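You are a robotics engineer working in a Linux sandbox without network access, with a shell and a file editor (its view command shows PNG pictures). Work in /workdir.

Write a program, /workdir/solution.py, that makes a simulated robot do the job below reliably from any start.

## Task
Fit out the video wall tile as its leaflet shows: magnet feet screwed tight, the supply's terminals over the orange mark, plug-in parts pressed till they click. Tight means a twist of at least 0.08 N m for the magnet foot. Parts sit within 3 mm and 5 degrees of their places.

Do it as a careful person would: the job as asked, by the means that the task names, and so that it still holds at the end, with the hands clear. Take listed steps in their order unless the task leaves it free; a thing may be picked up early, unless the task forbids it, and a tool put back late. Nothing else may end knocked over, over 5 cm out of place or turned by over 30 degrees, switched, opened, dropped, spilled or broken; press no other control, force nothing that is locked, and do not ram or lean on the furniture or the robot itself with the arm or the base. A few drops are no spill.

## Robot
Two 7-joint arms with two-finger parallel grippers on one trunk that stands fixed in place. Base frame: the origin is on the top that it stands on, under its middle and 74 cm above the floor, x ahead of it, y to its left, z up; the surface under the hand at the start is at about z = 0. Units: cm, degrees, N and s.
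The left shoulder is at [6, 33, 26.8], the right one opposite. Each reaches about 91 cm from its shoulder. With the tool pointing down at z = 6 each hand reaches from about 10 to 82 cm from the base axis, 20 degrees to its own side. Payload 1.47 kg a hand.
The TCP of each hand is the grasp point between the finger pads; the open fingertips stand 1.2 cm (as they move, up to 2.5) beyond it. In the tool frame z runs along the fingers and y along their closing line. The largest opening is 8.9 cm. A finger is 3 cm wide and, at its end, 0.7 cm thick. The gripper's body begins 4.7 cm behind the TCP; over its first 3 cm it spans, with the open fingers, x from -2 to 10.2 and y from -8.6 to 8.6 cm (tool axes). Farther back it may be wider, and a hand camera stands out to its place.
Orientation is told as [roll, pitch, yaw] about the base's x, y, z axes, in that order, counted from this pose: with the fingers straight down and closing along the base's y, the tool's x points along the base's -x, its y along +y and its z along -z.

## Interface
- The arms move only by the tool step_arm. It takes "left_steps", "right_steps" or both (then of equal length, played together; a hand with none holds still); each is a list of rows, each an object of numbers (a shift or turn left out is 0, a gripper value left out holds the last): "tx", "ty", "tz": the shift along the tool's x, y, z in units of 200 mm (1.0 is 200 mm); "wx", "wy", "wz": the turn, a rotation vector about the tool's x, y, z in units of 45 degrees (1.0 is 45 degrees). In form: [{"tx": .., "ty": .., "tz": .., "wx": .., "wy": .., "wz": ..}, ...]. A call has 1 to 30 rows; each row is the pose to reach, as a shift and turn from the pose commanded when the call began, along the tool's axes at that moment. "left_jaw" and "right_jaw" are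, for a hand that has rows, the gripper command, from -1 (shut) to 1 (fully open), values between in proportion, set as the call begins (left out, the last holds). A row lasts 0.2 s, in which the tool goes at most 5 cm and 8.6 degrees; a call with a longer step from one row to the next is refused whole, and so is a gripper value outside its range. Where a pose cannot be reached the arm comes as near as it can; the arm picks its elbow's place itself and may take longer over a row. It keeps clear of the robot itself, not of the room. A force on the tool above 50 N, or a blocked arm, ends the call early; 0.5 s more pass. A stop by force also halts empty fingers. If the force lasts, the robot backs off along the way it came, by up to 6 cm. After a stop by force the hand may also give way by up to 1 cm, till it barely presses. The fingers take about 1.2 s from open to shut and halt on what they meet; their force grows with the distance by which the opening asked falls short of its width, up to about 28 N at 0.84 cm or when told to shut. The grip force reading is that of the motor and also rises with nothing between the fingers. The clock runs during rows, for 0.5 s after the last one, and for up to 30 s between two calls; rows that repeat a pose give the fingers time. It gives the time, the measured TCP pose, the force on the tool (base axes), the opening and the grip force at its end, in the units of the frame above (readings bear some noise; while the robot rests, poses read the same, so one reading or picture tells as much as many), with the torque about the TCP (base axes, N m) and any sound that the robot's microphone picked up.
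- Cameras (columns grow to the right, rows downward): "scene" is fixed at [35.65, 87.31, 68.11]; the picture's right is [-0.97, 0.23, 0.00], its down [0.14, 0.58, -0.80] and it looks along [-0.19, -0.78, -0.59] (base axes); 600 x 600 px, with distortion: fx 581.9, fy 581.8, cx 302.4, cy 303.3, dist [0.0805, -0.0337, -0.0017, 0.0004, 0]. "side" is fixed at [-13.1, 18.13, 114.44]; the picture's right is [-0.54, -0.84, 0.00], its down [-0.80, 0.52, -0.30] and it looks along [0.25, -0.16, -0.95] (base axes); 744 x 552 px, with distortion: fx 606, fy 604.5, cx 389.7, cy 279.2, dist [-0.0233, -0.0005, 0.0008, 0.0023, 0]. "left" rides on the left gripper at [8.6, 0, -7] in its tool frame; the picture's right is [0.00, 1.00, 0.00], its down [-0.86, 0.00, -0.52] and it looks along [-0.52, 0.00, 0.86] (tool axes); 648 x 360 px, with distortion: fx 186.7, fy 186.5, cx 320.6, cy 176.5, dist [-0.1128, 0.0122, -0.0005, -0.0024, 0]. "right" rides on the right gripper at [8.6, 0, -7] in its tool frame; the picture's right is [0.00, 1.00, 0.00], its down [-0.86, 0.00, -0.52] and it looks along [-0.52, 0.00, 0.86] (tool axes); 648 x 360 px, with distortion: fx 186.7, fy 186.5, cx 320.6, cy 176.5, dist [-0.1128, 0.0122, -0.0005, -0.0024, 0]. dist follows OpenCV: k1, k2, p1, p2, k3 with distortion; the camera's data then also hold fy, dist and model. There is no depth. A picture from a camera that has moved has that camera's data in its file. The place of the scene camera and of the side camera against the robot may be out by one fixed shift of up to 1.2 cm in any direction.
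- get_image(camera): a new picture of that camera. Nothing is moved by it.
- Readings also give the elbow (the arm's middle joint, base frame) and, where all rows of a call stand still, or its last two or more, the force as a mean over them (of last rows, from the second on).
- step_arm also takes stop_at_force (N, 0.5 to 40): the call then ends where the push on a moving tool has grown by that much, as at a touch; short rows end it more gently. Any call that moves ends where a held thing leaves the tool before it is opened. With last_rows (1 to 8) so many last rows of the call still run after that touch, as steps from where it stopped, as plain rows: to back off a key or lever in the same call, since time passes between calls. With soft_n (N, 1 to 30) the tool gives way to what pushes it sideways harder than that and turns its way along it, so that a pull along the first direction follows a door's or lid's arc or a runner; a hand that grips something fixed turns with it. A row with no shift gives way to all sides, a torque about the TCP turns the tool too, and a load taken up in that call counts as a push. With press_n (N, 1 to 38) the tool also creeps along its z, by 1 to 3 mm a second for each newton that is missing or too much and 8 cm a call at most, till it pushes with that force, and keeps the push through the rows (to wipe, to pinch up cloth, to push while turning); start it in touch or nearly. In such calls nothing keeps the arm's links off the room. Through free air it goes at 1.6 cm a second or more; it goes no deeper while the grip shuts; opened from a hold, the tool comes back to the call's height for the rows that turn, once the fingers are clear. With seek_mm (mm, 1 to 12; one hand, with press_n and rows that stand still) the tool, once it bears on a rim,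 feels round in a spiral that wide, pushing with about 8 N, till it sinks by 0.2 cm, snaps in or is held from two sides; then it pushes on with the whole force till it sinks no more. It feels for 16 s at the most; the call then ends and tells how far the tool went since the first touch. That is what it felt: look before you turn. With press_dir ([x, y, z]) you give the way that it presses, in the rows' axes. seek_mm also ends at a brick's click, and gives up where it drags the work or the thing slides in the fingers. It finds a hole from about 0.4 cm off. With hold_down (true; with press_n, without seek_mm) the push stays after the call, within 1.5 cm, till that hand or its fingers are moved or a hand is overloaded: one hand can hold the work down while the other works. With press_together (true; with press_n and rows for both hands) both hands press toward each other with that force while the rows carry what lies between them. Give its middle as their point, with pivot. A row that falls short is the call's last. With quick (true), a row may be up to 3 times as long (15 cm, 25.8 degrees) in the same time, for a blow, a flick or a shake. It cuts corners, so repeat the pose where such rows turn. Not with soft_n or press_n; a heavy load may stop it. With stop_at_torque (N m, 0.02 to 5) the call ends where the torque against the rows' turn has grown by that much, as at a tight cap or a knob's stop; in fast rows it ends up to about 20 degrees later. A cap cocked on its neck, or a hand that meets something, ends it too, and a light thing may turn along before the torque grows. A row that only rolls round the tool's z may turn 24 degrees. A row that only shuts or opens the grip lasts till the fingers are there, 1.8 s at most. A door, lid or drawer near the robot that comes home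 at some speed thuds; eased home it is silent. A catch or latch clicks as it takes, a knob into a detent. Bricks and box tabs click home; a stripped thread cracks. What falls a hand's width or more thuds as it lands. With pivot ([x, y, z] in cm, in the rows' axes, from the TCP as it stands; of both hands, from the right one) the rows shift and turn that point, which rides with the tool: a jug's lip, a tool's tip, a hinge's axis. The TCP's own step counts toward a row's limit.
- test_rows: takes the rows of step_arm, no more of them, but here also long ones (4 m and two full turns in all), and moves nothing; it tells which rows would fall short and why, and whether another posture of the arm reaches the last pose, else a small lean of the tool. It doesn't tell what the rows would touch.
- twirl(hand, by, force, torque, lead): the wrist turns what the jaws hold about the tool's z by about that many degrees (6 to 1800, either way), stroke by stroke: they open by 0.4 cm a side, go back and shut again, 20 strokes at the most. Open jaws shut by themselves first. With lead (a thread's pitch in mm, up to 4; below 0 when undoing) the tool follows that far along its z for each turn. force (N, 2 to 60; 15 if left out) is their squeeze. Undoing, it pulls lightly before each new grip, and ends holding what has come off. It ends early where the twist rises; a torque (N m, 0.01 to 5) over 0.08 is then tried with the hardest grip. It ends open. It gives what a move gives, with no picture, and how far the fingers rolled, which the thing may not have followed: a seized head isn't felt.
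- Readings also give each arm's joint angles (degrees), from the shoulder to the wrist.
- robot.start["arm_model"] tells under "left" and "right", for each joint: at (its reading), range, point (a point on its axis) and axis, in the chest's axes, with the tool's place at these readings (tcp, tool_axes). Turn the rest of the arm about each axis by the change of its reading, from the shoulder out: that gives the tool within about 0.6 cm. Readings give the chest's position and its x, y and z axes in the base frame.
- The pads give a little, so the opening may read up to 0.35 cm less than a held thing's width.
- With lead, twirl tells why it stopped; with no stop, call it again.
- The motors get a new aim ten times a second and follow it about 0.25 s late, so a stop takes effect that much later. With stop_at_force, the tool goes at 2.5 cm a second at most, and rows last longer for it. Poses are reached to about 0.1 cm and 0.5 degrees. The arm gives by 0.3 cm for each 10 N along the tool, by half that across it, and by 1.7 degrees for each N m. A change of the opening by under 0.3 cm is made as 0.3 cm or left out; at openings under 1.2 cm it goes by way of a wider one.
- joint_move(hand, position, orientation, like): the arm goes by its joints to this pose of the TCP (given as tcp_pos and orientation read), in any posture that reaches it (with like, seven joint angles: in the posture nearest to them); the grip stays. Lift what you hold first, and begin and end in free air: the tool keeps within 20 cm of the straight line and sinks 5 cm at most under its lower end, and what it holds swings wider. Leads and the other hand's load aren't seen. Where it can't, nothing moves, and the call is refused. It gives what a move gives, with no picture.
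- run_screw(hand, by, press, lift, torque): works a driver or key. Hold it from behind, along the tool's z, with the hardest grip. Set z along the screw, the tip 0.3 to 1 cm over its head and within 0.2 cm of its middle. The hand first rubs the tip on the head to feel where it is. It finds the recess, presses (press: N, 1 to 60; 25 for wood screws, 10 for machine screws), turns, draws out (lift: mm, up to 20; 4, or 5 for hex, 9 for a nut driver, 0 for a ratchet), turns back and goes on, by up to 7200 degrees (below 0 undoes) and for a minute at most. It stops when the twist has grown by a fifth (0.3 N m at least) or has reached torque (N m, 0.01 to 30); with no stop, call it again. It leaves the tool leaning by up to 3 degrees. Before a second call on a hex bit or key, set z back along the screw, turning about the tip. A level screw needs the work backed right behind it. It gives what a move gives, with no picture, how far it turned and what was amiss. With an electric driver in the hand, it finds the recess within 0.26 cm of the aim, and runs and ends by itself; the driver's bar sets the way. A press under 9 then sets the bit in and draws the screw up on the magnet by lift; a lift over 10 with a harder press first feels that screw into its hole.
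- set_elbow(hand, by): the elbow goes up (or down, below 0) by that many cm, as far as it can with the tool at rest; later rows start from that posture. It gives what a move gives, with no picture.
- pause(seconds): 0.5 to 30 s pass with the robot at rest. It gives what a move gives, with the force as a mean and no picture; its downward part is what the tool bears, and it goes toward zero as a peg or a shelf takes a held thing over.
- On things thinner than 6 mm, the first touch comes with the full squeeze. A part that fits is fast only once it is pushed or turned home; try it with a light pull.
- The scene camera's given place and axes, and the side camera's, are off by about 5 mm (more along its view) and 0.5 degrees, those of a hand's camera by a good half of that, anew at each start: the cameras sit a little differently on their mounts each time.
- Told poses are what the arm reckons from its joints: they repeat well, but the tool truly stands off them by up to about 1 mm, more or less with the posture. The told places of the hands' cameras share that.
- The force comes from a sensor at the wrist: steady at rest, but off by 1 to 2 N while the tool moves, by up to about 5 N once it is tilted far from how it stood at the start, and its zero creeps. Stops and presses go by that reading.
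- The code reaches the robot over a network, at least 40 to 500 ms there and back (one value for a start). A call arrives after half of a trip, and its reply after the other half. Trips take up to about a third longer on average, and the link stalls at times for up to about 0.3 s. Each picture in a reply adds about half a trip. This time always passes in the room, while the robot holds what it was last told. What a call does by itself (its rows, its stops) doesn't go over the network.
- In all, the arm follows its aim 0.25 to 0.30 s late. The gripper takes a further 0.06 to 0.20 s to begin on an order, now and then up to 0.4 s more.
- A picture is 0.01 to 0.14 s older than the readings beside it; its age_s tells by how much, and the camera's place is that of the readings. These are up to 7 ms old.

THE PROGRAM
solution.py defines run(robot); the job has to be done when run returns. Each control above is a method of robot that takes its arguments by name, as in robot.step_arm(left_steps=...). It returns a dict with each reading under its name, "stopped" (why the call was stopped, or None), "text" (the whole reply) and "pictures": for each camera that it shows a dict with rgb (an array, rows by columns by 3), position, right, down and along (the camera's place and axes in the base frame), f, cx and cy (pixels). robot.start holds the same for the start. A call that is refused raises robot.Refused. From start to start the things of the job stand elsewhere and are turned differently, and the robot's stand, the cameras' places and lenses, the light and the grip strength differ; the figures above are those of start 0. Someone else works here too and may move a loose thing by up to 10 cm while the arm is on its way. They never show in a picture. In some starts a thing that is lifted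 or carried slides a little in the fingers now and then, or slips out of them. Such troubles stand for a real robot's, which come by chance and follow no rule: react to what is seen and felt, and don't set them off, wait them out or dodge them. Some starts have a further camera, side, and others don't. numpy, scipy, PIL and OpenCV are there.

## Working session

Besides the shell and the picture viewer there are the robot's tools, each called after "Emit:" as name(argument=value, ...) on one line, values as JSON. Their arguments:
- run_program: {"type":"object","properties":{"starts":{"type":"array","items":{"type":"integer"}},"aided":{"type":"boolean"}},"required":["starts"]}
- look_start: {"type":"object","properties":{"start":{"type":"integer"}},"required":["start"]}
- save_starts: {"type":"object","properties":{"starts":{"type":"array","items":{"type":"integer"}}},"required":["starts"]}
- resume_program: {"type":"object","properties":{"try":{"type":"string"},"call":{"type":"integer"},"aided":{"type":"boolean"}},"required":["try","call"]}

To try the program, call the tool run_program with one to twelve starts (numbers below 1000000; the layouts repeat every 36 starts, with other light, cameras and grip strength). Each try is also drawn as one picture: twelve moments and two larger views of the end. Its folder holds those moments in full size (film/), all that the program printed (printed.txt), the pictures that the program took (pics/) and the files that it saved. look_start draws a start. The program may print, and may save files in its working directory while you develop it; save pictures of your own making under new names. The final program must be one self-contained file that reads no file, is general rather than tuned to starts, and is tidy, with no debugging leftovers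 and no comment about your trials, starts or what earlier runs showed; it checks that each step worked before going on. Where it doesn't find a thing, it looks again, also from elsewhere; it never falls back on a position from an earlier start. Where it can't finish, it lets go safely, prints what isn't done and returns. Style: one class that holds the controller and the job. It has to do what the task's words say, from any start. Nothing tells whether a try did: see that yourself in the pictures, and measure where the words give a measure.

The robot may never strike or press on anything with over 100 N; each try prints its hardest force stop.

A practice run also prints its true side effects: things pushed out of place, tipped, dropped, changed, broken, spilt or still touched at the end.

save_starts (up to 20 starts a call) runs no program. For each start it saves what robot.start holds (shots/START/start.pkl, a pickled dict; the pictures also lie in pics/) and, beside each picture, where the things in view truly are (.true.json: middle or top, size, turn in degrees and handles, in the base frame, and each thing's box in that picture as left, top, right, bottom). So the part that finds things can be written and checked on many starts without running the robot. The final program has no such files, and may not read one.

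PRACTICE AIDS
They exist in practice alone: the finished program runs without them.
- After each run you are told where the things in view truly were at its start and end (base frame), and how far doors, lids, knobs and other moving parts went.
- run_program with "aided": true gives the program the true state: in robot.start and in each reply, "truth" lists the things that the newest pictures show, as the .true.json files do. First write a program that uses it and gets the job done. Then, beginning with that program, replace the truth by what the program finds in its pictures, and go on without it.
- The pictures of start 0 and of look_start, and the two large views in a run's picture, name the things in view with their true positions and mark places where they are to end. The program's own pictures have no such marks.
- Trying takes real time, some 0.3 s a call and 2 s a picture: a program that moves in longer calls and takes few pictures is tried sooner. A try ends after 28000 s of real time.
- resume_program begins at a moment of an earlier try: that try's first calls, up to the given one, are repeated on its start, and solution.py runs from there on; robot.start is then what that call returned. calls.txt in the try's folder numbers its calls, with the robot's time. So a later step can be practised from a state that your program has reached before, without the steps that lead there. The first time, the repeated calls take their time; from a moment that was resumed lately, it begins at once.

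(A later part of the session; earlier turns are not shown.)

```bash
cd /workdir; cat src/e_class.py src/f_motion.py src/g_look.py
```

```text
class Setback(Exception):
    """A step did not work."""


class TileFitter:
    """Finds the tile and its parts with the hand cameras and fits them one after the other."""

    def __init__(self, robot):
        self.robot = robot
        self.state = robot.start
        self.random = np.random.default_rng(0)
        self.arms = {hand: self.read_arm(hand) for hand in HANDS}
        self.homes = {hand: self.home_postures(hand) for hand in HANDS}
        self.cameras = {hand: self.read_camera(hand) for hand in HANDS}
        self.held = dict.fromkeys(HANDS)
        self.failed = {hand: [] for hand in HANDS}
        self.tile = self.leaflet = None
        self.holders, self.loose, self.fitted = [], [], []
        self.upset, self.phantoms, self.setbacks = [], [], 0
        self.sounds, self.unloaded = "", np.zeros(3)

    def log(self, *words):
        print(f"[{self.state['time']:.0f} s]", *words)

    # ------------------------------------------------------------------ kinematics

    def read_arm(self, hand):
        """The arm's joint axes and spheres, turned back to zero joint angles."""
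        model = self.state["arm_model"][hand]
        frame = pose(self.state["chest position"], np.array(self.state["chest axes"]).T)
        directions, points = [], []
        for axis, point, angle in zip(model["axis"], model["point"], model["at"]):
            directions.append(frame[:3, :3] @ unit(axis))
            points.append(carry(frame, point))
            frame = frame @ pose(point) @ pose(turn=rot(axis, -angle)) @ pose(-np.array(point))
        tool = frame @ pose(model["tcp"], Rotation.from_matrix(np.array(model["tool_axes"]).T).as_matrix())
        mirror = np.array([1, 1 if hand == "right" else -1, 1])
        balls = np.array([(*(points[0] + centre * mirror), radius, link) for link, first, last, radius in LINKS
                          for centre in np.linspace(first, last, 2 + int(np.linalg.norm(np.subtract(first, last)) / 6))])
        cross = np.array([np.cross(np.eye(3), axis) for axis in directions])
        return Record(axes=np.array(directions), points=np.array(points), tool=tool, cross=cross,
                      limits=np.array(model["range"]), balls=balls[:, :4], links=balls[:, 4].astype(int))

    def link_frames(self, hand, joints):
        arm = self.arms[hand]
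        angles = np.radians(np.atleast_2d(joints))[..., None, None]
        steps = np.zeros(angles.shape[:2] + (4, 4))
        steps[..., :3, :3] = np.eye(3) + np.sin(angles) * arm.cross + (1 - np.cos(angles)) * (arm.cross @ arm.cross)
        steps[..., :3, 3] = arm.points - (steps[..., :3, :3] @ arm.points[..., None])[..., 0]
        steps[..., 3, 3] = 1
        frames = np.tile(np.eye(4), (len(steps), 8, 1, 1))
        for joint in range(7):
            frames[:, joint + 1] = frames[:, joint] @ steps[:, joint]
        return frames

    def forward(self, hand, joints):
        return self.link_frames(hand, joints)[:, 7] @ self.arms[hand].tool

    def inverse(self, hand, goals, joints, swivel=1.0):
        """Joint angles for tool poses, from seeds; also tells which were reached within the joints' ranges."""
        arm = self.arms[hand]
        goals = np.broadcast_to(goals, (len(joints), 4, 4))
        joints, missed = np.array(joints, float), np.ones(len(joints))
        mobility = np.array([1, 1, swivel, 1, 1, 1, 1])
        busy = np.arange(len(joints))
        for _ in range(30):
            frames = self.link_frames(hand, joints[busy])
            tool = frames[:, 7] @ arm.tool
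            turn = goals[busy, :3, :3] @ tool[:, :3, :3].transpose(0, 2, 1)
            error = np.c_[(goals[busy, :3, 3] - tool[:, :3, 3]) / 30, Rotation.from_matrix(turn).as_rotvec()]
            missed[busy] = np.linalg.norm(error, axis=1)
            direction = (frames[:, :7, :3, :3] @ arm.axes[..., None])[..., 0]
            point = (frames[:, :7, :3, :3] @ arm.points[..., None])[..., 0] + frames[:, :7, :3, 3]
            lever = np.cross(direction, tool[:, None, :3, 3] - point) / 30
            jacobian = np.concatenate([lever, direction], 2) * mobility[:, None]
            error *= np.minimum(1, 0.6 / np.maximum(missed[busy], 1e-9))[:, None]
            square = jacobian.transpose(0, 2, 1) @ jacobian + 0.002 * np.eye(6)
            joints[busy] += np.degrees((jacobian @ np.linalg.solve(square, error[..., None]))[..., 0]) * mobility
            joints[busy, :6] = np.clip(joints[busy, :6], arm.limits[:6, 0] + 4, arm.limits[:6, 1] - 4)
            busy = busy[missed[busy] > 1e-3]
            if not len(busy):
                break
        joints[:, 6] = (joints[:, 6] + 180) % 360 - 180
        return joints, (missed < 3e-3) & (np.abs(joints[:, 6]) < arm.limits[6, 1] - 12)

    def postures(self, hand, goals):
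        """Elbow-up joint angles for tool poses, and which are in reach. Near the arm's own foot the wrist flips over."""
        arm, goals = self.arms[hand], np.reshape(goals, (-1, 4, 4))
        sense = np.sign(arm.axes[0, 2])

        def solve(seeds, targets):
            rolled = self.forward(hand, seeds)[:, :3, :3].transpose(0, 2, 1) @ targets[:, :3, :3]
            seeds[:, 6] = sense * heading((rolled[:, 0, 0] + rolled[:, 1, 1], rolled[:, 1, 0] - rolled[:, 0, 1]))
            found, reached = self.inverse(hand, targets, seeds, 0.12)
            return found, np.where(reached, self.strain(found), np.inf)

        wrist = goals[:, :3, 3] - 24.7 * goals[:, :3, 2] - arm.points[0]
        bearing, reach, still = sense * heading(wrist.T), np.hypot(wrist[:, 0], wrist[:, 1]), np.zeros(len(goals))
        joints, strain = solve(np.c_[bearing, np.interp(reach, (20, 70), (-45, 50)), still,
                                     np.interp(reach, (20, 70), (165, 60)), still, still + 65, still], goals)
        for swivel in (50, 70, 92):
            near = np.flatnonzero((reach < 26) & (strain > 2))
            if len(near):
                seeds = np.tile([1.1 * swivel, -20, -swivel, 158, 145, -33, 0], (len(near), 1))
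                seeds[:, 0] += bearing[near]
                flipped, other = solve(seeds, goals[near])
                better = other < strain[near]
                joints[near[better]], strain[near[better]] = flipped[better], other[better]
        return joints, np.isfinite(strain)

    def home_postures(self, hand):
        """Where an arm waits: high and out to its own side, or turned to the back to leave all the room."""
        arm = self.arms[hand]
        homes = self.postures(hand, [pose(arm.points[0] + (reach, 0, 12), rot("z", 180) @ DOWN) for reach in (34, 42)])[0]
        homes[:, 0] = np.sign(arm.axes[0, 2] * arm.points[0, 1]) * np.array([60, 157])
        return homes

    def strain(self, joints):
        """How awkward postures are: near a joint's end, stretched out, or with a straight or flipped wrist."""
        joints = np.abs(np.atleast_2d(joints))
        return (np.maximum(joints[:, 6] - 125, 0) / 35 + np.maximum(joints[:, 3] - 160, 0) / 10
                + np.maximum(55 - joints[:, 3], 0) / 20 + np.maximum(30 - joints[:, 5], 0) / 15
                + joints[:, 2] / 90 + np.clip(joints[:, 4] - 90, 0, 40) / 40 + np.maximum(joints[:, 4] - 150, 0) / 15)

    def failures_near(self, hand, joints):
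        """For each posture, how often a step has failed in one like it."""
        return sum(np.abs(joints - failed).max(-1) < 9 for failed in self.failed[hand])

    # ------------------------------------------------------------------ clearance

    def hand_spheres(self, hand, width=None):
        """Spheres in the tool frame of the gripper at an opening, or else of it as it is and of what it holds."""
        balls = [finger_spheres(self.width(hand) if width is None else width), HAND_BODY + (0, 0, 0, 0.4)]
        part = self.held[hand] if width is None else None
        if part is not None:
            own = part.kind.balls
            balls.append(np.c_[carry(part.in_hand, own[:, :3]), own[:, 3]])
        return np.vstack(balls)

    def arm_spheres(self, hand, joints, width=None):
        """Centres, radii and link numbers of all spheres of an arm; the hand counts as link 7."""
        arm, own = self.arms[hand], self.hand_spheres(hand, width)
        points = np.vstack([arm.balls[:, :3], carry(arm.tool, own[:, :3])])
        links = np.r_[arm.links, [7] * len(own)]
        frames = self.link_frames(hand, joints)[:, links]
        centres = (frames[..., :3, :3] @ points[..., None])[..., 0] + frames[..., :3, 3]
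        return centres, np.r_[arm.balls[:, 3], own[:, 3]], links

    def arm_clearance(self, hand, joints, other, width=None):
        """Gap between an arm and the other one."""
        centres, radii, links = self.arm_spheres(hand, joints, width)
        far, far_radii, far_links = self.arm_spheres(OTHER[hand], other)
        return sphere_gaps(centres[:, links >= 2], radii[links >= 2], far, far_radii + BERTH * (far_links <= 2))

    def robot_clearance(self, hand, joints, width=None, other=None):
        """Gap between an arm and itself and the other arm (at its present or at given joint angles)."""
        centres, radii, links = self.arm_spheres(hand, joints, width)
        outer, inner = links >= 5, links <= 2
        return np.minimum(
            self.arm_clearance(hand, joints, self.joints(OTHER[hand]) if other is None else other, width),
            sphere_gaps(centres[:, outer], radii[outer], centres[:, inner], radii[inner] + BERTH * (links[inner] == 0)))

    def best_clearance(self, hand, joints, width):
        """Gap between an arm and itself and the other arm once that has made way."""
        return self.robot_clearance(hand, joints, width, self.homes[OTHER[hand]][1])

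    def room_clearance(self, hand, joints, blocks, width=None):
        """Gap between an arm and some blocks and the trunk."""
        centres, radii, links = self.arm_spheres(hand, joints, width)
        moving = links >= 3
        return np.minimum((box_distances(centres[:, moving], blocks) - (radii + (links < 7))[moving]).min(axis=1),
                          sphere_gaps(centres[:, links >= 2], radii[links >= 2], TRUNK[:, :3], TRUNK[:, 3]))

    def clearance(self, hand, joints, blocks, width=None, other=None):
        return np.minimum(self.room_clearance(hand, joints, blocks, width),
                          self.robot_clearance(hand, joints, width, other))

    def room(self):
        """The wall behind the leaflet, the leaflet and the neighbour's work."""
        if self.tile is None:
            return [block(np.eye(4), (42, -200, 0), (200, 200, 27)), block(np.eye(4), (62, -200, 0), (200, 200, 200))]
        return [block(self.tile, (36.3, -200, 0), (200, 200, 200)),
                block(self.leaflet @ LEAFLET_LEAN, (-0.2, -21.3, 0), (1, 21.3, 30.8)),
                block(self.leaflet, (10, -17, 0), (20, 17, 17)), block(self.tile, (-10.9, 45.8, 0), (0, 57, 1.2)),
                block(self.tile, (-8, 49.5, 0), (8.5, 57, 3.5)), block(self.tile, (-25, 57.5, 0), (40, 200, 13)),
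                block(self.tile, (14, 57.5, 0), (40, 200, 27))]

    def obstacles(self):
        """What a travelling arm keeps away from."""
        blocks = self.room() + [block(np.eye(4), (-200, -200, -50), (200, 200, 3))]
        return blocks + ([] if self.tile is None else [block(self.tile, (-13.5, -13.5, 0), (13.5, 13.5, 5.5))])

    # ------------------------------------------------------------------ moving

    def joints(self, hand):
        return np.array(self.state[hand + "_joint angles"], float)

    def tool(self, hand):
        turn = Rotation.from_euler("xyz", self.state[hand + "_orientation"], degrees=True).as_matrix()
        return pose(self.state[hand + "_tcp_pos"], turn @ DOWN)

    def width(self, hand):
        return float(self.state[hand + "_width"])

    def force(self, hand):
        return np.array(self.state[hand + "_wrist_force"], float)

    def call(self, name, **arguments):
        self.state = getattr(self.robot, name)(**arguments)
        self.sounds += str(self.state.get("heard", ""))
        for hand, part in self.held.items():
            if part and (self.width(hand) < 0.6 * part.width - 0.1
                         or f"({hand} hand): the held thing left" in (self.state["stopped"] or "")):
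                self.held[hand] = None
                self.lose(part, self.tool(hand)[:3, 3])
                raise Setback("it slipped out of the fingers")
        return self.state

    def rows(self, hand, goal, speed, turn_speed=7.5):
        """Rows of a straight move from the measured pose; speeds are per row."""
        step = inv(self.tool(hand)) @ goal
        shift, turn = step[:3, 3], Rotation.from_matrix(step[:3, :3]).as_rotvec(degrees=True)
        count = int(np.clip(np.ceil(max(np.linalg.norm(shift) / speed, np.linalg.norm(turn) / turn_speed)), 1, 28))
        values = np.r_[shift / 20, turn / 45]
        return [dict(zip(("tx", "ty", "tz", "wx", "wy", "wz"), map(float, values * row / count)))
                for row in range(1, count + 1)]

    def glide(self, hand, goal, speed=3.0, opening=None, **options):
        """A straight move; tells whether the tool arrived."""
        options[hand + "_steps"] = self.rows(hand, goal, speed)
        if opening is not None:
            options[hand + "_jaw"] = float(np.clip(2 * opening / OPEN - 1, -1, 1))
        stopped = self.call("step_arm", **options)["stopped"]
        distance, angle = gap(self.tool(hand), goal)
        return not stopped and distance < 0.3 and angle < 2

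    def can_glide(self, hand, *goals):
        steps = [self.rows(hand, goal, np.inf, np.inf)[-1] for goal in goals]
        return "fall short" not in self.robot.test_rows(**{hand + "_steps": steps})["text"]

    def set_jaws(self, hand, opening):
        self.call("step_arm", **{hand + "_steps": [{}], hand + "_jaw": float(np.clip(2 * opening / OPEN - 1, -1, 1))})

    def route(self, hand, goal, spread):
        """Postures to pass through on straight lines in joint space, or None."""
        start, blocks = self.joints(hand), self.obstacles()
        ends = self.clearance(hand, np.array([start, goal]), blocks)

        def clear(first, second):
            line = np.linspace(first, second, 3 + int(np.abs((second - first) * (1, 1, .5, .7, .4, .4, .2)).max() / 2.5))
            line = line[1:-1]
            tools = self.forward(hand, np.vstack([line, start, goal]))
            away = [np.linalg.norm(tools[:-2, :3, 3] - end[:3, 3], axis=1) for end in tools[-2:]]
            need = np.minimum.reduce([np.full(len(line), 2.2), ends[0] - 0.5 + 0.15 * away[0],
                                      ends[1] - 0.5 + 0.15 * away[1]])
            return (all((self.clearance(hand, line[first_row::4], blocks) >= need[first_row::4]).all()
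                        for first_row in range(min(4, len(line)))) and (tools[:-2, 2, 2] < 0.3).all())

        if clear(start, goal):
            return [goal]
        raised = [pose((0, 0, up)) @ tool for tool in self.forward(hand, np.array([start, goal])) for up in (6, 14)]
        lifted, reached = self.inverse(hand, np.array(raised), np.repeat([start, goal], 2, axis=0))
        share = self.random.uniform(-0.15, 1.15, (300 * spread, 1))
        extra = start + share * (goal - start) + self.random.normal(size=(len(share), 7)) * (22, 18, 6, 18, 12, 16, 50) * spread
        limits = self.arms[hand].limits
        nodes = np.vstack([lifted[reached], self.homes[hand], np.clip(extra, limits[:, 0] + 12, limits[:, 1] - 8)])
        nodes = nodes[self.clearance(hand, nodes, blocks) > 2.2][:60 * spread]
        nodes = np.vstack([start, goal, nodes])
        length = np.linalg.norm((nodes[:, None] - nodes) * (1, 1, 1, 1, .6, .6, .3), axis=2) + 25
        if self.held[hand]:
            length += 6 * np.maximum(self.forward(hand, nodes)[:, 2, 3] - 15, 0)
        checked = set()
        for _ in range(400 * spread):
            cost, before = csgraph.dijkstra(length, indices=0, return_predecessors=True)
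            if cost[1] > 1e4:
                break
            path = [1]
            while path[-1]:
                path.append(before[path[-1]])
            for leg in zip(path[1:], path):
                if leg not in checked and not clear(*nodes[list(leg)]):
                    length[leg] = length[leg[::-1]] = 1e5
                    break
                checked.add(leg)
            else:
                return list(nodes[path[-2::-1]])
        return None

    def hop(self, hand, first, second, goal=None):
        """Goes by the joints: in halves where the tool would swing wide, and in short stretches with a part in hand.

        A short stretch that the robot refuses is tried as a straight move.
        """
        line, span = self.forward(hand, np.linspace(first, second, 9)), np.abs(second - first).max()
        places, halfway, goal = line[:, :3, 3], (first + second) / 2, line[-1] if goal is None else goal
        swing = np.linalg.norm(places - np.linspace(places[0], places[-1], 9), axis=1).max()
        long = np.linalg.norm(places[-1] - places[0]) > 14 or span > 70
        if swing < 12 and places[:, 2].min() > places[[0, -1], 2].min() - 3 and not (long and self.held[hand]):
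            angles = Rotation.from_matrix(goal[:3, :3] @ DOWN).as_euler("xyz", degrees=True)
            try:
                reply = self.call("joint_move", hand=hand, position=goal[:3, 3].tolist(), orientation=angles.tolist(),
                                  like=second.tolist())
                return not reply["stopped"] and gap(self.tool(hand), goal)[0] < 1
            except self.robot.Refused:
                self.note("refused", hand, goal[:3, 3], second, span)
                if span < 20:
                    return self.can_glide(hand, goal) and self.glide(hand, goal, 2)
        return self.hop(hand, first, halfway) and self.hop(hand, halfway, second, goal)

    def travel(self, hand, joints, goal=None):
        """Takes an arm to a posture through free air; tells whether it got there."""
        path = self.route(hand, joints, 1) or self.route(hand, joints, 2)
        if path and all(self.hop(hand, self.joints(hand), node, goal if node is path[-1] else None) for node in path):
            return True
        self.note("no travel", hand, bool(path), joints)
        self.failed[hand].append(joints)
        return False

    def waits_at(self, hand):
        """The home posture that an arm is in, if any."""
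        return [home for home in self.homes[hand] if np.abs(self.joints(hand) - home).max() < 14]

    def send_home(self, hand, home):
        return np.abs(self.joints(hand) - home).max() < 14 or self.travel(hand, home)

    def go(self, hand, joints, goal=None):
        """Travels once the other arm has made way; if that one is shut in, this one makes way first."""
        other = OTHER[hand]
        lower = self.inverse(hand, self.forward(hand, joints) @ inv(HOVER), [joints])[0]
        homes = self.waits_at(other) + list(self.homes[other])
        home = max(homes, key=lambda home: min(self.arm_clearance(hand, np.vstack([joints, lower]), home).min(), 5))
        return ((self.send_home(other, home) or self.send_home(hand, self.homes[hand][0]) and self.send_home(other, home))
                and self.travel(hand, joints, goal))


    # ------------------------------------------------------------------ looking

    def read_camera(self, hand):
        picture = self.robot.get_image(camera=hand)["pictures"][hand]
        optics = dict(focal=np.array([picture["f"], picture["fy"]]), centre=np.array([picture["cx"], picture["cy"]]),
                      lens=picture["dist"], size=np.array(picture["rgb"].shape[1::-1]))
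        return Record(optics=optics, mount=MOUNT, gain=np.ones(3), frames=[], table=[])

    def viewpoint(self, hand, joints, other, tool=None):
        """A hand camera's place and what hides things from it, with the arms in the given postures."""
        tool, width = (self.forward(hand, joints)[0], OPEN) if tool is None else (tool, self.width(hand))
        own, own_radii, links = self.arm_spheres(hand, joints, OPEN)
        far, far_radii, far_links = self.arm_spheres(OTHER[hand], other, OPEN)
        beyond_fingers = (far_links < 7) | (far_radii > 2.2)
        balls = np.vstack([np.c_[own[0], own_radii][links < 6], np.c_[far[0], far_radii][beyond_fingers], TRUNK])
        screens = [(gripper_shape(width), tool),
                   (gripper_shape(self.width(OTHER[hand])), self.forward(OTHER[hand], other)[0])]
        if self.leaflet is not None:
            screens.append((LEAFLET, self.leaflet @ LEAFLET_LEAN))
        return Record(hand=hand, tool=tool, camera=tool @ self.cameras[hand].mount, screens=screens, balls=balls,
                      **self.cameras[hand].optics)

    def take_picture(self, hand):
        self.call("pause", seconds=0.5)
        return self.robot.get_image(camera=hand)["pictures"][hand]["rgb"]

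    def see(self, hand):
        rgb = cv2.GaussianBlur(np.float32(self.take_picture(hand)), (0, 0), 0.5)
        if self.width(hand) > OPEN - 0.05 and len(self.cameras[hand].frames) < 8:
            self.calibrate(hand, rgb)
        view = self.viewpoint(hand, self.joints(hand), self.joints(OTHER[hand]), self.tool(hand))
        view.tones = self.develop(hand, rgb)
        return view

    def develop(self, hand, rgb):
        """A picture's tones, exposed so that the table has its usual brightness."""
        rgb = rgb * np.float32(self.cameras[hand].gain)
        some = rgb[10:290:4, 80:570:4].reshape(-1, 3)
        table = some[is_table(tone(some))]
        return tone(rgb * (sum(PALETTE["table"]) / np.percentile(table.sum(1), 60) if len(table) > 400 else 1))

    def calibrate(self, hand, rgb):
        """Takes a camera's colour balance from the table and its seat on the hand from the open fingers."""
        camera = self.cameras[hand]
        camera.frames.append(rgb)
        middle = rgb[20:190:3, 150:500:3].reshape(-1, 3)
        camera.table += list(middle[is_table(tone(middle))])
        if len(camera.table) > 200:
            camera.gain = PALETTE["table"] / np.median(camera.table, axis=0)
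        view = self.viewpoint(hand, self.joints(hand), self.joints(OTHER[hand]), np.eye(4))
        view.camera, view.screens, view.balls = MOUNT, [], np.zeros((0, 4))
        view.tones = tone(np.mean(camera.frames, axis=0) * camera.gain)
        pads, support = align(OPEN_PADS, np.eye(4), [view], (0.3, 0.3, 0.3, 0, 0, 0),
                              reaches=(12, 8, 5, 3, 2, 1.5))
        if support > 0.7:
            camera.mount = inv(pads) @ MOUNT

    def look_at(self, point, distance, hands=HANDS, unlike=()):
        """A picture of a point from as steeply above as can be; with unlike, from another side than those views."""
        point, options = np.array(point, float), []
        back = pose(-carry(MOUNT, distance * unit((0, -0.36, 1))))
        tools = np.array([pose(point, rot("z", yaw) @ rot("x", roll) @ rot("y", -lean) @ DOWN) @ back
                          for yaw in range(0, 360, 30)
                          for lean, roll in ((-8, 0), (10, 0), (28, 0), (-28, 0), (0, 25), (0, -25))])
        sights = unit((tools @ MOUNT)[:, :3, 3] - point)
        slant = np.degrees(np.arccos(sights[:, 2])) / 15
        for view in unlike:
            apart = np.degrees(np.arccos(np.clip(sights @ unit(view.camera[:3, 3] - point), -1, 1)))
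            slant += np.maximum(35 - apart, 0) / 5
        for hand in hands:
            joints, reached = self.postures(hand, tools)
            room = np.minimum(self.room_clearance(hand, joints, self.obstacles(), OPEN),
                              self.best_clearance(hand, joints, OPEN))
            cost = slant + self.strain(joints) + np.abs(joints - self.joints(hand)).max(1) / 150
            cost += 4 * self.failures_near(hand, joints) + np.maximum(3 - room, 0)
            cost += (not self.waits_at(OTHER[hand])) + (self.arm_clearance(hand, joints, self.homes[OTHER[hand]][0]) < 6)
            options += [(cost[index], hand, joints[index]) for index in np.flatnonzero(reached & (room > 1.5))]
        around = point + [(0, 0, 0), (1.5, 0, 0), (-1.5, 0, 0), (0, 1.5, 0), (0, -1.5, 0)]
        for _, hand, joints in sorted(options, key=lambda option: option[0])[:25]:
            if visible(self.viewpoint(hand, joints, self.homes[OTHER[hand]][1]), around).all() and self.go(hand, joints):
                if self.width(hand) < OPEN - 0.05:
                    self.set_jaws(hand, OPEN)
                return self.see(hand)
        return None
```

```bash
cd /workdir; cat src/h_find.py
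```

```text
    # ------------------------------------------------------------------ finding things

    def find_tile(self):
        """Finds the tile from high up, then measures it and the leaflet from near."""
        for spot in ((32, -15), (32, -40), (32, 10), (32, -65), (32, 35), (50, -15), (15, -15)):
            view = self.look_at((*spot, 0), 44)
            for find in search(scan(view, [], spot, 90), TILE_REST, 0.45)[:2] if view else []:
                near = self.look_at(carry(find.place, (-4, 0, 2)), 30) or view
                place, support = align(TILE, find.place, [near], (1, 1, 0, 0, 0, 6), reaches=(8, 6, 4, 3, 2, 1.5))
                if support > 0.45:
                    face, support = align(LEAFLET, place @ pose((15.9, 0, 0)) @ LEAFLET_LEAN, [near, view],
                                          (1.5, 1.5, 0, 0, 0, 2), reaches=(12, 8, 5, 3, 2))
                    self.tile, self.leaflet = place, face @ inv(LEAFLET_LEAN)
                    return
        raise Setback("the tile is not to be found")

    def fixed_things(self):
        return [Record(body=TILE, place=self.tile), Record(body=FIXTURE, place=self.tile),
                Record(body=LEAFLET_STAND, place=self.leaflet)] + self.fitted

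    def ground_things(self):
        return self.fixed_things() + self.holders

    def on_bench(self, points):
        """Which points lie over this job's part of the table."""
        local = carry(inv(self.tile), points)
        return ((points[:, 0] > -4.8) & (local[:, 0] < 36) & (local[:, 1] > -56) & (local[:, 1] < 52)
                & (np.abs(local[:, :2]).max(1) > 12.5))

    def near_tile(self, points):
        return np.abs(carry(inv(self.tile), points)[..., :2]).max(-1) < 16

    def lose(self, part, point):
        """Notes that a part is to be looked for under a point, lying any way up."""
        part.place, part.like = flat(*point[:2], 2.4 * self.near_tile(point), 0) @ part.rest.pose, 2
        self.loose.append(part)
        self.upset.append(part.kind.name)

    def rests_of(self, *kinds):
        return [rest for made in kinds for rest in made.rests + made.fallen * (made.name in self.upset)]

    def detect(self, looks, size, rests, known, least, within=None):
        """The things in squares of some views. What explains most of a picture is believed first."""
        finds, believed = [], []
        for view, centre in looks:
            patch = scan(view, known, centre, size, within or self.on_bench)
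            finds += [find for rest in rests for find in search(patch, rest, min(least, 0.42))]
        for find in sorted(finds, key=lambda find: -find.gain):
            ray = middle(find) + np.outer(np.arange(-2, 3, 0.4), unit(find.view.camera[:3, 3] - middle(find)))
            if (box_distances(ray, blocks_of(believed)).min() > 0.3
                    and all(np.linalg.norm(middle(find) - middle(thing)) > 1.5 for thing in believed)):
                find.place = align(find.body, find.place, [find.view], (0.4, 0.4, 0, 0, 0, 8), reaches=(3, 2, 1.5))[0]
                find.like = likeness(find.view, find.body, find.place, known)
                if find.like > least:
                    believed.append(find)
        return believed

    def detect_parts(self, looks, size, sought=None):
        """The parts in some views. For one that has fallen, the tile is searched too and less likeness will do."""
        known = self.ground_things()
        finds = self.detect(looks, size, self.rests_of(*filter(self.free_seats, PARTS)), known, 0.56)
        if sought and sought.name in self.upset:
            others = known + [find for find in finds if find.kind is not sought]
            faint = self.detect(looks, size, self.rests_of(sought), others, 0.33,
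                                lambda points: self.on_bench(points) | self.near_tile(points))
            finds += [find for find in faint if box_distances(middle(find), blocks_of(finds)) > 1]
        for find, (made, point) in itertools.product(finds, self.phantoms):
            find.like *= 0.8 if find.kind is made and np.linalg.norm((middle(find) - point)[:2]) < 1.5 else 1
        return finds

    def others(self, part):
        """The loose parts beside one: of each kind the likeliest finds, as many as are still to be fitted."""
        finds = [thing for thing in sorted(self.loose, key=lambda thing: -thing.like) if thing is not part and thing.like > 0.5]
        return [thing for made in PARTS for thing in
                [thing for thing in finds if thing.kind is made][:max(len(self.free_seats(made)) - (part.kind is made), 0)]]

    def survey(self, spots, sought=None):
        """Looks at spots given in the tile's frame and notes all that lies about."""
        points = [carry(self.tile, (*spot, 0)) for spot in spots]
        looks = [(view, point) for point in points for view in [self.look_at(point, 30)] if view]
        self.holders = max(self.detect(looks, 44, self.rests_of(*HOLDERS), self.fixed_things(), 0.65), self.holders, key=len)
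        self.loose = self.detect_parts(looks, 44, sought)

    def examine(self, thing):
        """Finds a part anew in near views, and how it rests."""
        first = self.look_at(middle(thing), 19) or self.look_at(middle(thing), 27) or self.look_at(middle(thing), 38)
        if first is None:
            thing.like -= 0.3
            raise Setback("no camera gets a view of it")
        finds = [find for find in self.detect_parts([(first, middle(thing))], 30, thing.kind)
                 if np.linalg.norm((middle(find) - middle(thing))[:2]) < 13]
        thing.like = likeness(first, thing.body, thing.place, self.ground_things()) - 0.15
        part = min([thing] + [find for find in finds if find.kind is thing.kind],
                   key=lambda find: np.linalg.norm(middle(find) - middle(thing)) - 30 * find.like)
        finds = [part] + [find for find in finds if box_distances(middle(find), blocks_of([part])) > 0.3]
        self.loose = [find for find in finds if find is not part] + [
            old for old in self.loose if old is not thing and box_distances(middle(old), blocks_of(finds)) > 0.7]
        views = [first]
        for _ in range(2):
            view = self.look_at(middle(part), 17, [first.hand], views) or self.look_at(middle(part), 20, unlike=views)
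            views += [view] if view else []
            fit = self.measure(part, views)
            if fit.score > 1.35 and not fit.tilted or fit.score < 0.7:
                break
        if fit.score < 1.05 - 0.01 * self.setbacks:
            self.phantoms.append((part.kind, middle(part)))
            raise Setback("it is not where it was thought to be")
        part.rest, part.body, part.place, part.tilted = fit.rest, fit.rest.body, fit.place, fit.tilted
        part.like, part.score = 0.8 - 0.02 * self.setbacks, fit.score
        self.loose = [part] + [thing for thing in self.loose
                               if box_distances(carry(thing.place, thing.body.core), blocks_of([part])).min() > 0]
        return part

    def measure(self, part, views):
        """Tries each way that a part may rest against some views; gives the one that fits best."""
        known, solid = self.ground_things() + self.others(part), blocks_of(self.fixed_things()[:2] + self.holders)

        def tried(rest, place, freedom, tilted=False):
            place, support = align(rest.body, place, views, freedom, place[:3, :3] if tilted else np.eye(3),
                                   (7, 5, 3, 2, 1.5) if tilted else (5, 3, 2, 1.5))
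            looks = np.mean([likeness(view, rest.body, place, known) for view in views])
            points = carry(place, rest.body.points)
            on_table = abs(points[:, 2].min()) < 0.05
            borne = points[:, 2].min() > -0.3 and box_distances(points - (0, 0, 0.45), blocks_of(known)).min() < 0
            buried = box_distances(carry(place, rest.body.core), solid).min() < -0.05
            return Record(rest=rest, place=place, tilted=tilted,
                          score=support + looks - 0.06 * tilted - 0.3 * (not (borne or on_table and not tilted)) - 0.4 * buried)

        sight = views[0].camera[:3, 3] - middle(part)
        lowest = carry(part.place, part.body.corners)[:, 2].min()
        places = [pose(sight * (height - lowest) / sight[2]) @ part.place for height in np.arange(0, lowest + 3, 0.3)]
        likeliest = max(places, key=lambda place: likeness(views[-1], part.body, place, known))
        trials = [tried(rest, place @ inv(part.rest.pose) @ flat(0, 0, 0, yaw) @ rest.pose,
                        (0.4, 0.4, rise, 0, 0, 12 if rest.period else 0))
                  for place, rise in ((places[0], 0), (likeliest, 0.3)) for rest in self.rests_of(part.kind)
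                  for yaw in range(0, rest.period or 1, 90 if rest is part.rest or part.rest.period else 30)]
        best = max(trials, key=lambda trial: trial.score)
        trials += [tried(best.rest, best.place @ pose(shift * X), (0.4, 0.4, 0.1, 0, 0, 5))
                   for shift in (-1.6, -0.8, 0.8, 1.6) if part.body.radius > 3.5]
        trials.sort(key=lambda trial: -trial.score)
        leans = [np.eye(3)] + [rot(axis, angle) for axis in "xy" for angle in (-35, -17, 17, 35)]
        freedom = (0.4, 0.4, 0.4, 10, 10, 0 if len(part.kind.turns) > 2 else 10)
        for level in trials[:1 if trials[0].score > 1.45 else 3]:
            centre = pose(carry(level.place, level.rest.body.middle), (level.place @ inv(level.rest.pose))[:3, :3])
            for lean in leans[:1 if trials[0].score > 1.45 else None]:
                place = centre @ pose(turn=lean) @ inv(centre) @ level.place
                sunk = min(carry(place, level.rest.body.corners)[:, 2].min(), 0)
                trial = tried(level.rest, pose(-sight * sunk / sight[2]) @ place, freedom, True)
                trials += [trial] if gap(trial.place, level.place)[1] > 4 else []
        best = max(trials, key=lambda trial: trial.score)
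        self.note("measured", [best.rest is r for r in self.rests_of(part.kind)].index(True), carry(best.place, best.rest.body.middle), np.sort([t.score for t in trials])[::-1][:3], "TILTED" * best.tilted, np.degrees(np.arccos(best.place[2, 2].clip(-1, 1))))
        return best
```

```bash
cd /workdir; sed -n 185,265p src/b_vision.py
```

```text
    frame = pose(carry(place, body.middle), turned)
    scale = np.r_[freedom[:3], np.radians(freedom[3:])]
    amount, support = np.zeros(6), 0.0

    def moved(by):
        return frame @ twist(by * scale) @ inv(frame) @ place

    def misses(by):
        now = moved(by)
        return np.concatenate([(project(edge.view, carry(now, edge.points)) * edge.across).sum(1) - edge.goal
                               for edge in edges])

    for reach in reaches:
        edges = [edge for edge in (find_edges(view, body, moved(amount), reach) for view in views) if edge]
        if not edges:
            return place, 0.0
        trust, length = (np.concatenate([getattr(edge, name) for edge in edges]) for name in ("trust", "length"))
        miss = misses(amount)
        jacobian = np.column_stack([(misses(amount + nudge) - miss) / 0.01 for nudge in 0.01 * np.eye(6)])
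        for spread in (0.6 * reach, 0.4 * reach, 0.3 * reach, 0.3 * reach):
            weighted = jacobian.T * trust * length / (1 + (miss / spread) ** 2)
            change = -np.linalg.solve(weighted @ jacobian + np.eye(6), weighted @ miss + amount)
            amount, miss = amount + change, miss + jacobian @ change
        support = float(np.average(trust * (np.abs(miss) < 1), weights=length))
    return moved(amount), support


def backdrop(eye, known, points):
    """The tones that the table and the known things would show through some points, and how high they lie."""
    tones, depth = np.tile(TONES["table"], (len(points), 1)), np.full(len(points), np.inf)
    rays = unit(points - eye)
    for thing in known:
        near = np.flatnonzero(np.linalg.norm(np.cross(rays, middle(thing) - eye), axis=1) < thing.body.radius)
        hit, met = cast(thing.body, carry(inv(thing.place), eye), carry(inv(thing.place), points[near]))
        front = (met < depth[near]) & (thing.body.tones[hit, 2] > 0)
        tones[near[front]], depth[near[front]] = thing.body.tones[hit[front]], met[front]
    return tones, np.where(np.isfinite(depth), eye[2] + (points[:, 2] - eye[2]) * np.minimum(depth, 9), 0)


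def scan(view, known, centre, size, within=None):
    """A level square of a picture: how it differs from what the table and the known things alone would show."""
    eye, corner = view.camera[:3, 3], np.array(centre[:2]) - size / 2
    steps = (np.arange(5 * size) + 0.5) / 5
    points = np.stack([*np.meshgrid(corner[0] + steps, corner[1] + steps), np.full((5 * size,) * 2, LEVEL)], -1)
    coarse = points[2::5, 2::5].reshape(-1, 3)
    distance = np.linalg.norm(coarse - eye, axis=1)
    shown = (((eye[2] - LEVEL) / distance) ** 3 > 0.25) & visible(view, coarse) & (within is None or within(coarse))
    shown = cv2.resize(np.float32(shown).reshape(size, size), (5 * size,) * 2) > 0.7
    expected, surface = backdrop(eye, known, points.reshape(-1, 3))
    expected = cv2.GaussianBlur(expected.reshape(points.shape), (0, 0), 0.8)
    return Record(view=view, corner=corner, size=size, expected=expected, surface=surface.reshape(shown.shape),
                  change=(sample(view.tones, project(view, points)) - expected) * shown[..., None])


def search(patch, rest, least):
    """Places in a scan that look like a thing at rest, each with a score and with how much of the scan it explains."""
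    eye, pad = patch.view.camera[:3, 3], len(rest.picture) // 2
    change, expected = (cv2.copyMakeBorder(
        cv2.resize(layer, (patch.size * rest.scale,) * 2, interpolation=cv2.INTER_AREA), *[pad] * 4, border)
        for layer, border in ((patch.change, cv2.BORDER_CONSTANT), (patch.expected, cv2.BORDER_REPLICATE)))
    mixed, energy = np.dstack([change, -(change * expected).sum(-1)]), (change ** 2).sum(-1)
    zoom = (eye[2] - LEVEL) / (eye[2] - rest.height - min(patch.surface[(5 * patch.size // 2,) * 2], 2.4))
    turned = np.array([cv2.warpAffine(rest.picture, cv2.getRotationMatrix2D((pad, pad), -yaw, zoom),
                                      rest.picture.shape[:2]) for yaw in rest.yaws])
    contrast = (turned[..., :3] ** 2).sum() / len(turned) + cv2.matchTemplate(
        np.dstack([expected, (expected ** 2).sum(-1)]),
        (turned[..., :4] * turned[..., 3:4]).mean(0) * np.float32([-2, -2, -2, 1]), cv2.TM_CCORR)
    overlaps = [cv2.matchTemplate(mixed, layers[..., :4].copy(), cv2.TM_CCORR) for layers in turned]
    scores = [2 * overlap / (cv2.matchTemplate(energy + 0.004, layers[..., 4].copy(), cv2.TM_CCORR) + contrast)
              for overlap, layers in zip(overlaps, turned)]
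    best, finds = np.max(scores, axis=0), []
    for row, column in np.argwhere((best == ndimage.maximum_filter(best, pad)) & (best > least)):
        turn = np.argmax([score[row, column] for score in scores])
        ground = patch.surface[row * 5 // rest.scale, column * 5 // rest.scale]
        point = np.r_[patch.corner + (np.array([column, row]) + 0.5) / rest.scale, LEVEL]
        point += (eye - point) * (ground + rest.height - LEVEL) / (eye[2] - LEVEL)
        finds.append(Record(kind=rest.kind, rest=rest, body=rest.body, view=patch.view, score=best[row, column],
                            gain=(2 * overlaps[turn] - contrast)[row, column] / rest.scale ** 2,
                            place=flat(*point[:2], ground, rest.yaws[turn]) @ rest.pose))
    return sorted(finds, key=lambda find: -find.score)
```

```bash
cd /workdir; cat src/i_plan.py src/j_hand.py
```

```text
    # ------------------------------------------------------------------ planning

    def surroundings(self, point, part):
        """The blocks that a hand at work on a part near a point has to keep off."""
        things = self.ground_things() + self.others(part)
        return self.room() + [item for item in blocks_of(things) if box_distances(point, [item]) < 16]

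    def approaches(self, part, place, choices, hands=HANDS, besides=(), turns=None):
        """The ways to come down on a part at a place with some grasps, the best first. besides: things yet to come."""
        pairs = [(grasp, turn @ grasp.pose) for grasp in choices for turn in turns or part.kind.turns]
        pairs = [pair for pair in pairs if (place @ pair[1])[2, 2] < -0.65]
        if not pairs:
            return []
        tools, widths = place @ np.array([pair[1] for pair in pairs]), np.array([pair[0].width for pair in pairs])
        blocks, ways = self.surroundings(place[:3, 3], part) + blocks_of(besides), []
        gaps = np.zeros((len(tools), 1 + len(PLAY)))
        for width, (column, play) in itertools.product(set(widths), enumerate((0,) + PLAY)):
            balls, chosen = self.hand_spheres(None, width + play), widths == width
            centres = balls[:, :3] @ tools[chosen, :3, :3].transpose(0, 2, 1) + tools[chosen, None, :3, 3]
            room = np.minimum(box_distances(centres, blocks), centres[..., 2] + 0.7) - balls[:, 3]
            gaps[chosen, column] = np.where((centres[..., 2] - balls[:, 3]).min(1) > 0, room.min(1), -1)
        worth = np.minimum(np.minimum(gaps[:, :1], gaps[:, 1:]), 0.3 * np.array(PLAY))
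        free = np.flatnonzero(worth.max(1) > -0.02)
        for hand in hands if len(free) else ():
            low, reached = self.postures(hand, tools[free])
            high, also = self.inverse(hand, tools[free] @ HOVER, low)
            own, room = np.min([(self.best_clearance(hand, joints, 4), self.room_clearance(hand, joints, self.room(), 4))
                                for joints in (low, high)], axis=0)
            cost = (np.maximum(self.strain(low), self.strain(high)) + np.maximum(2.5 - room, 0)
                    + (1 + 0.3 * self.setbacks) * np.maximum(2 - own, 0) ** 2
                    + 6 * (0.45 - worth[free].max(1)) + np.degrees(np.arccos(-tools[free, 2, 2].clip(-1, 1))) / 15
                    + 4 * self.failures_near(hand, high))
            for row in np.flatnonzero(reached & also & (room > 0.3) & (own > -0.6) & (np.abs(high - low).max(1) < 35)):
                grasp, turned = pairs[free[row]]
                ways.append(Record(hand=hand, grasp=grasp, pose=turned, joints=high[row], cost=cost[row] + grasp.cost,
                                   opening=grasp.width + PLAY[worth[free[row]].argmax()]))
        return sorted(ways, key=lambda way: way.cost)

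    def plan(self, part, aside=False):
        """How to take a part up, and the seat it then goes to or the place where it is laid down first; or None."""
        def meant_to(*uses):
            return [grasp for grasp in part.kind.grasps if grasp.use in uses]

        def straight(place):
            plans = [Record(way=way, seat=seat, fit=fit, relay=None, cost=way.cost + fit.cost)
                     for way in self.approaches(part, place, meant_to("fit", "give"))[:60] for seat, fit in fits
                     if (fit.grasp is way.grasp and fit.hand == way.hand
                         or way.grasp.use == "give" and fit.hand != way.hand and not fit.grasp.cost)]
            return min(plans, key=lambda plan: plan.cost, default=Record(cost=np.inf))

        fits = list({(id(seat), way.hand, id(way.grasp)): (seat, way) for seat in self.free_seats(part.kind) for way in
                     self.approaches(part, self.tile @ seat, meant_to("fit"))[::-1]}.values())
        best, least = straight(part.place), min((fit.cost for _, fit in fits), default=0)
        best.cost += np.inf if aside else 8 * part.tilted
        takes = self.approaches(part, part.place, meant_to("move", "give")) if best.cost > least + 4 else []
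        # A foot topples when it is stood on the table, so it goes to its socket however it is held.
        topples = part.kind.joint == "screwed" and part.rest is not part.kind.rests[1] and part.rest.pose[2, 2] > 0
        for way in list({(way.hand, id(way.grasp)): way for way in takes[::-1]}.values())[::-1][:8] if topples else ():
            for seat in self.free_seats(part.kind):
                for fit in self.approaches(part, self.tile @ seat, [way.grasp], [way.hand])[:1]:
                    if way.cost + fit.cost + 2 < best.cost:
                        best = Record(way=way, seat=seat, fit=fit, relay=None, cost=way.cost + fit.cost + 2)
        for place in self.free_places(part) if takes and not (topples and np.isfinite(best.cost)) else ():
            later = straight(place).cost
            puts = self.approaches(part, place, meant_to("move", "give")) if later < least + 3 else []
            for put in puts:
                way = next((way for way in takes if way.hand == put.hand and way.grasp is put.grasp), None)
                if way and way.cost + put.cost + later + 2 < best.cost:
                    best = Record(way=way, relay=place, cost=way.cost + put.cost + later + 2)
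            if best.cost < takes[0].cost + least + 4:
                break
        return best if np.isfinite(best.cost) else None

    def free_places(self, part):
        """Poses on the open table where a part may be laid down as it rests now, the handiest first."""
        points = np.array([(x, y, 0.0) for x in range(6, 62, 2) for y in range(-60, 50, 2)])
        turns = [flat(0, 0, 0, yaw) @ part.rest.pose for yaw in range(0, part.rest.period or 1, 45)]
        points = points[self.on_bench(points) & (carry(inv(self.tile), points)[:, 1] < 38)]
        outlines = points[:, None, None] + np.array([carry(turn, part.kind.balls[:, :3]) for turn in turns]) * (1, 1, 0)
        things = self.ground_things() + self.others(part)
        reaches = np.array([np.linalg.norm(outlines - arm.points[0] * (1, 1, 0), axis=-1) for arm in self.arms.values()])
        room = np.minimum.reduce([box_distances(outlines + (0, 0, 0.3), self.room() + blocks_of(things)), reaches.min(0) - 10,
                                  np.linalg.norm(outlines, axis=-1) - 7]).min(-1) - part.kind.balls[0, 3]
        cost = np.where(room > 1, np.abs(reaches.mean(-1) - 42).sum(0) / 10 - np.minimum(room, 5), np.inf)
        for _ in range(8):
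            best = cost.min(1).argmin()
            for turn in np.argsort(cost[best]):
                if np.isfinite(cost[best, turn]):
                    yield pose(points[best]) @ turns[turn]
            cost[np.linalg.norm(points - points[best], axis=1) < 8] = np.inf

    def shoves(self, part):
        """Ways to push a part with the shut fingertips to where it has more room: each with the push's shift."""
        centre, outline = middle(part), carry(part.place, part.body.points)
        blocks, floor = self.surroundings(centre, part), max(outline[:, 2].min(), 0)
        posts = np.array([arm.points[0] for arm in self.arms.values()] + [np.zeros(3)])[:, :2]

        def room(shift):
            moved = outline + shift + (0, 0, 0.25)
            return min(box_distances(moved, blocks).min(), np.linalg.norm(moved[:, None, :2] - posts, axis=-1).min() - 7.5)

        ways = []
        for yaw in range(0, 360, 30):
            place, ahead = flat(*centre[:2], floor, yaw), rot("z", yaw)[:, 0]
            gaps = np.array([room(ahead * length) for length in range(9)])
            gaps[np.minimum.accumulate(gaps) < min(gaps[0], 0) - 0.25] = -9
            length = 2 + (np.minimum(gaps, 4) + 0.02 * np.arange(9))[2:].argmax()
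            if gaps[length] > -9 and (floor > 2 or self.on_bench(np.array([centre + (length + 4) * ahead]))[0]):
                rear = carry(inv(place), outline)[:, 0].min() - 0.4
                tips = [grasp for half, closing in ((0.8, X), (1.55, Y)) for lean in (0, -25, 25) for side in (0, -0.6, 0.6)
                        for grasp in grasps("push", 0, (rear - half, side, 0.3 + abs(lean) / (40 if half < 1 else 90)),
                                            rot("x", lean) @ -Z, rot("x", lean) @ closing, abs(side))]
                ends = self.approaches(part, pose(length * ahead) @ place, tips, turns=[np.eye(4)])
                ways += [Record(way=way, place=place, shift=length * ahead, cost=way.cost + end.cost - 3 * min(gaps[length], 4))
                         for way in self.approaches(part, place, tips, turns=[np.eye(4)]) for end in ends
                         if end.grasp is way.grasp and end.hand == way.hand]
        return sorted(ways, key=lambda way: way.cost)

    def meeting(self, giver, fit):
        """Postures in which one hand holds its part out and the other can take it as it is to be fitted."""
        part, taker = self.held[giver], OTHER[giver]
        takes = [part.in_hand @ turn @ fit.grasp.pose for turn in part.kind.turns]
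        across = min(abs(take[1, 1]) for take in takes) + 0.05
        takes = [take for take in takes if abs(take[1, 1]) < across]
        toward = 90 if giver == "right" else -90
        turns = [rot("z", toward + yaw) @ rot("y", -lean) @ DOWN @ rot("z", spin)
                 for yaw in range(-60, 61, 20) for lean in (30, 45, 60, 75, 90) for spin in range(0, 360, 90)]
        points = np.array(list(itertools.product((18, 24, 30, 38, 46), range(-24, 25, 8), (9, 12, 15))))
        over_tile = np.clip(17 - np.abs(carry(inv(self.tile), points)[:, :2]).max(1), 0, 4) / 3
        extras = over_tile + np.abs(points[:, 1]) / 40 + points[:, 2] / 4
        pairs = [(pose(point, turn) @ pose(-part.in_hand[:3, 3]), take, extra) for turn in turns for take in takes
                 if (turn @ take[:3, 2])[2] < 0.1 for point, extra in zip(points, extras)]
        pairs = [pairs[index] for index in self.random.permutation(len(pairs))[:1500]]
        gives, takes, cost = (np.array(values) for values in zip(*pairs))
        giving, reached = self.postures(giver, gives)
        taking, also = self.postures(taker, gives @ takes @ STAND_OFF[0])
        closed, near = self.inverse(taker, gives @ takes, taking)
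        kept = np.flatnonzero(reached & also & near & (np.abs(closed - taking).max(1) < 25))
        width, blocks = fit.grasp.width + PLAY[0], self.obstacles()
        room = np.minimum.reduce([self.room_clearance(giver, giving[kept], blocks),
                                  self.clearance(taker, taking[kept], blocks, width, giving[kept]),
                                  self.robot_clearance(giver, giving[kept], None, taking[kept]),
                                  self.room_clearance(taker, closed[kept], blocks, width)])
        cost = (cost[kept] + self.strain(giving[kept]) + self.strain(taking[kept]) + self.strain(closed[kept])
                + np.maximum(3 - room, 0) + np.where(room > 1, 0, np.inf))
        return [Record(give=gives[kept[row]], take=takes[kept[row]], giving=giving[kept[row]], taking=taking[kept[row]],
                       cost=cost[row]) for row in np.argsort(cost)[:6] if np.isfinite(cost[row])]

    # ------------------------------------------------------------------ handling

    def reach(self, way, place):
        """Brings a hand to where it waits before it comes down on a place."""
        goal = place @ way.pose
        if not self.go(way.hand, way.joints, goal @ HOVER):
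            raise Setback("there is no free way for the arm")
        if not self.can_glide(way.hand, goal @ pose((0, 0, -3)), goal):
            self.failed[way.hand].append(way.joints)
            raise Setback("the arm cannot come down there")

    def grasp(self, hand, part, grasp, in_hand):
        """Closes in on a part, stopping at a touch, and shuts the fingers on it."""
        start, goal, opening = self.tool(hand), part.place @ inv(in_hand), self.width(hand)
        self.failed[hand].append(self.joints(hand))
        self.glide(hand, goal @ pose((0, 0, max((inv(goal) @ start)[2, 3], -4.5))))
        if self.glide(hand, goal, 0.35, stop_at_force=5):
            self.set_jaws(hand, 0)
            if abs(self.width(hand) - grasp.width + 0.05) < min(0.3, 0.5 * grasp.width):
                self.loose = [thing for thing in self.loose if thing is not part]
                short = (inv(self.tool(hand)) @ goal)[:3, 3] * (1, 0, 1)
                self.held[hand], part.in_hand, part.width = part, pose(short) @ in_hand, self.width(hand)
                part.centred = grasp.use == "fit"
                self.failed[hand].pop()
                return
            self.note("width", self.width(hand))
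            self.set_jaws(hand, opening)
        self.glide(hand, start)
        self.upset.append(part.kind.name)
        raise Setback("the fingers did not get hold of it")

    def let_go(self, hand, place, opening):
        """Leaves the held part at a place and draws the hand back."""
        part, self.held[hand] = self.held[hand], None
        part.place, part.like = place, 2
        self.loose.append(part)
        self.set_jaws(hand, opening)
        self.glide(hand, self.tool(hand) @ HOVER, 1.5)

    def lift(self, hand):
        """Raises the held part gently, once it is out from under the leaflet; leaves it where it is if it is caught."""
        part, start = self.held[hand], self.tool(hand)
        corners = carry(inv(self.leaflet) @ start @ part.in_hand, part.body.points)
        behind = corners[(corners[:, 0] > -0.5) & (corners[:, 0] > corners[:, 2] / 2 - 0.8), 1]
        if len(behind) and np.abs(behind).min() < 22.5:
            start = pose(self.leaflet[:3, 1] * np.sign(behind[0]) * (23 - np.abs(behind).min()) + (0, 0, 0.15)) @ start
            self.glide(hand, start, 0.2, stop_at_force=5)
        raised = pose((0, 0, 1.3)) @ start
        self.glide(hand, raised, 0.2, stop_at_force=8)
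        if self.state["stopped"] and start[2, 3] < 9:
            self.failed[hand].append(self.joints(hand))
            self.upset.append(part.kind.name)
            self.let_go(hand, start @ part.in_hand, part.width + PLAY[2])
            raise Setback("it is caught")
        self.glide(hand, raised @ pose((0, 0, -4.7)), 0.5, stop_at_force=12)

    def take(self, part, way):
        """Makes sure from right above that a part is still there, and lifts it."""
        hand = way.hand
        self.set_jaws(hand, way.opening)
        self.reach(way, part.place)
        view = self.see(hand)
        place = align(part.body, part.place, [view], (0.3, 0.3, 0, 0, 0, 4 if part.rest.period else 0))[0]
        like = likeness(view, part.body, place, self.ground_things())
        self.note("take", hand, way.grasp.use, way.grasp.width, way.opening, gap(place, part.place), like, way.cost)
        if like < 0.45 - 0.04 * self.setbacks:
            self.upset.append(part.kind.name)
            raise Setback("it is no longer where it was")
        part.place = place
        self.grasp(hand, part, way.grasp, inv(way.pose))
        self.lift(hand)

    def ways_down(self, hand, place):
        """The ways to bring a held part to a place."""
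        part = self.held[hand]
        return self.approaches(part, place, [Record(width=part.width, cost=0, pose=inv(part.in_hand))], [hand])

    def put_down(self, hand, first=()):
        """Lays a held part on the open table, in one of some poses if that can be done."""
        part = self.held[hand]
        for place in itertools.chain(first, self.free_places(part)):
            for way in self.ways_down(hand, place)[:1]:
                self.reach(way, place)
                self.glide(hand, pose((0, 0, 2)) @ place @ way.pose)
                self.glide(hand, pose((0, 0, -0.5)) @ place @ way.pose, 0.15, stop_at_force=3)
                return self.let_go(hand, self.tool(hand) @ part.in_hand, way.opening)
        raise Setback("there is no room to put it down")

    def shove(self, part):
        """Pushes a part that cannot be taken to where it has more room."""
        options = self.shoves(part)
        if not options:
            raise Setback("the fingers have no room to take it or to push it")
        way, start = options[0].way, options[0].place @ options[0].way.pose
        self.note("shove", way.hand, options[0].shift, options[0].cost)
        self.set_jaws(way.hand, 0)
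        self.reach(way, options[0].place)
        self.failed[way.hand].append(way.joints)
        self.upset.append(part.kind.name)
        self.glide(way.hand, start @ pose((0, 0, -4)))
        if self.glide(way.hand, start, 0.3, stop_at_force=4):
            self.glide(way.hand, pose(options[0].shift) @ start, 0.4, stop_at_force=5)
            shift = (self.tool(way.hand) - start)[:3, 3]
            part.place = pose(shift * (1, 1, 0)) @ part.place
            self.glide(way.hand, pose(-0.4 * unit(options[0].shift)) @ self.tool(way.hand))
        self.glide(way.hand, self.tool(way.hand) @ HOVER, 1.5)

    def hand_over(self, giver, fit):
        """Passes a part to the other hand, which takes it by its top."""
        part, taker = self.held[giver], OTHER[giver]
        self.set_jaws(taker, fit.grasp.width + PLAY[0])
        for option in self.meeting(giver, fit):
            take = option.give @ option.take
            if (self.go(giver, option.giving, option.give) and self.travel(taker, option.taking, take @ STAND_OFF[0])
                    and self.can_glide(taker, take @ STAND_OFF[1], take)):
                break
        else:
            raise Setback("the hands cannot meet")
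        views = [self.see(taker)]
        self.glide(taker, take @ STAND_OFF[1])
        views.append(self.see(taker))
        expected = self.tool(giver) @ part.in_hand
        part.place, support = align(part.kind.body, expected, views, (0.3, 0.3, 0.3, 0, 5, 0), self.tool(giver)[:3, :3],
                                    (8, 5, 3, 2, 1.5))
        self.note("meet", gap(part.place, expected), support, (inv(self.tool(giver)) @ part.place)[:3, 3] - part.in_hand[:3, 3], option.cost, option.give[:3, 3])
        taken = Record(**{**vars(part), "rest": part.kind.rests[0], "body": part.kind.body})
        self.grasp(taker, taken, fit.grasp, inv(option.take) @ part.in_hand)
        self.held[giver] = None
        self.set_jaws(giver, part.width + PLAY[1])
        self.glide(giver, self.tool(giver) @ pose((0, 0, -9)), 1.5)
```

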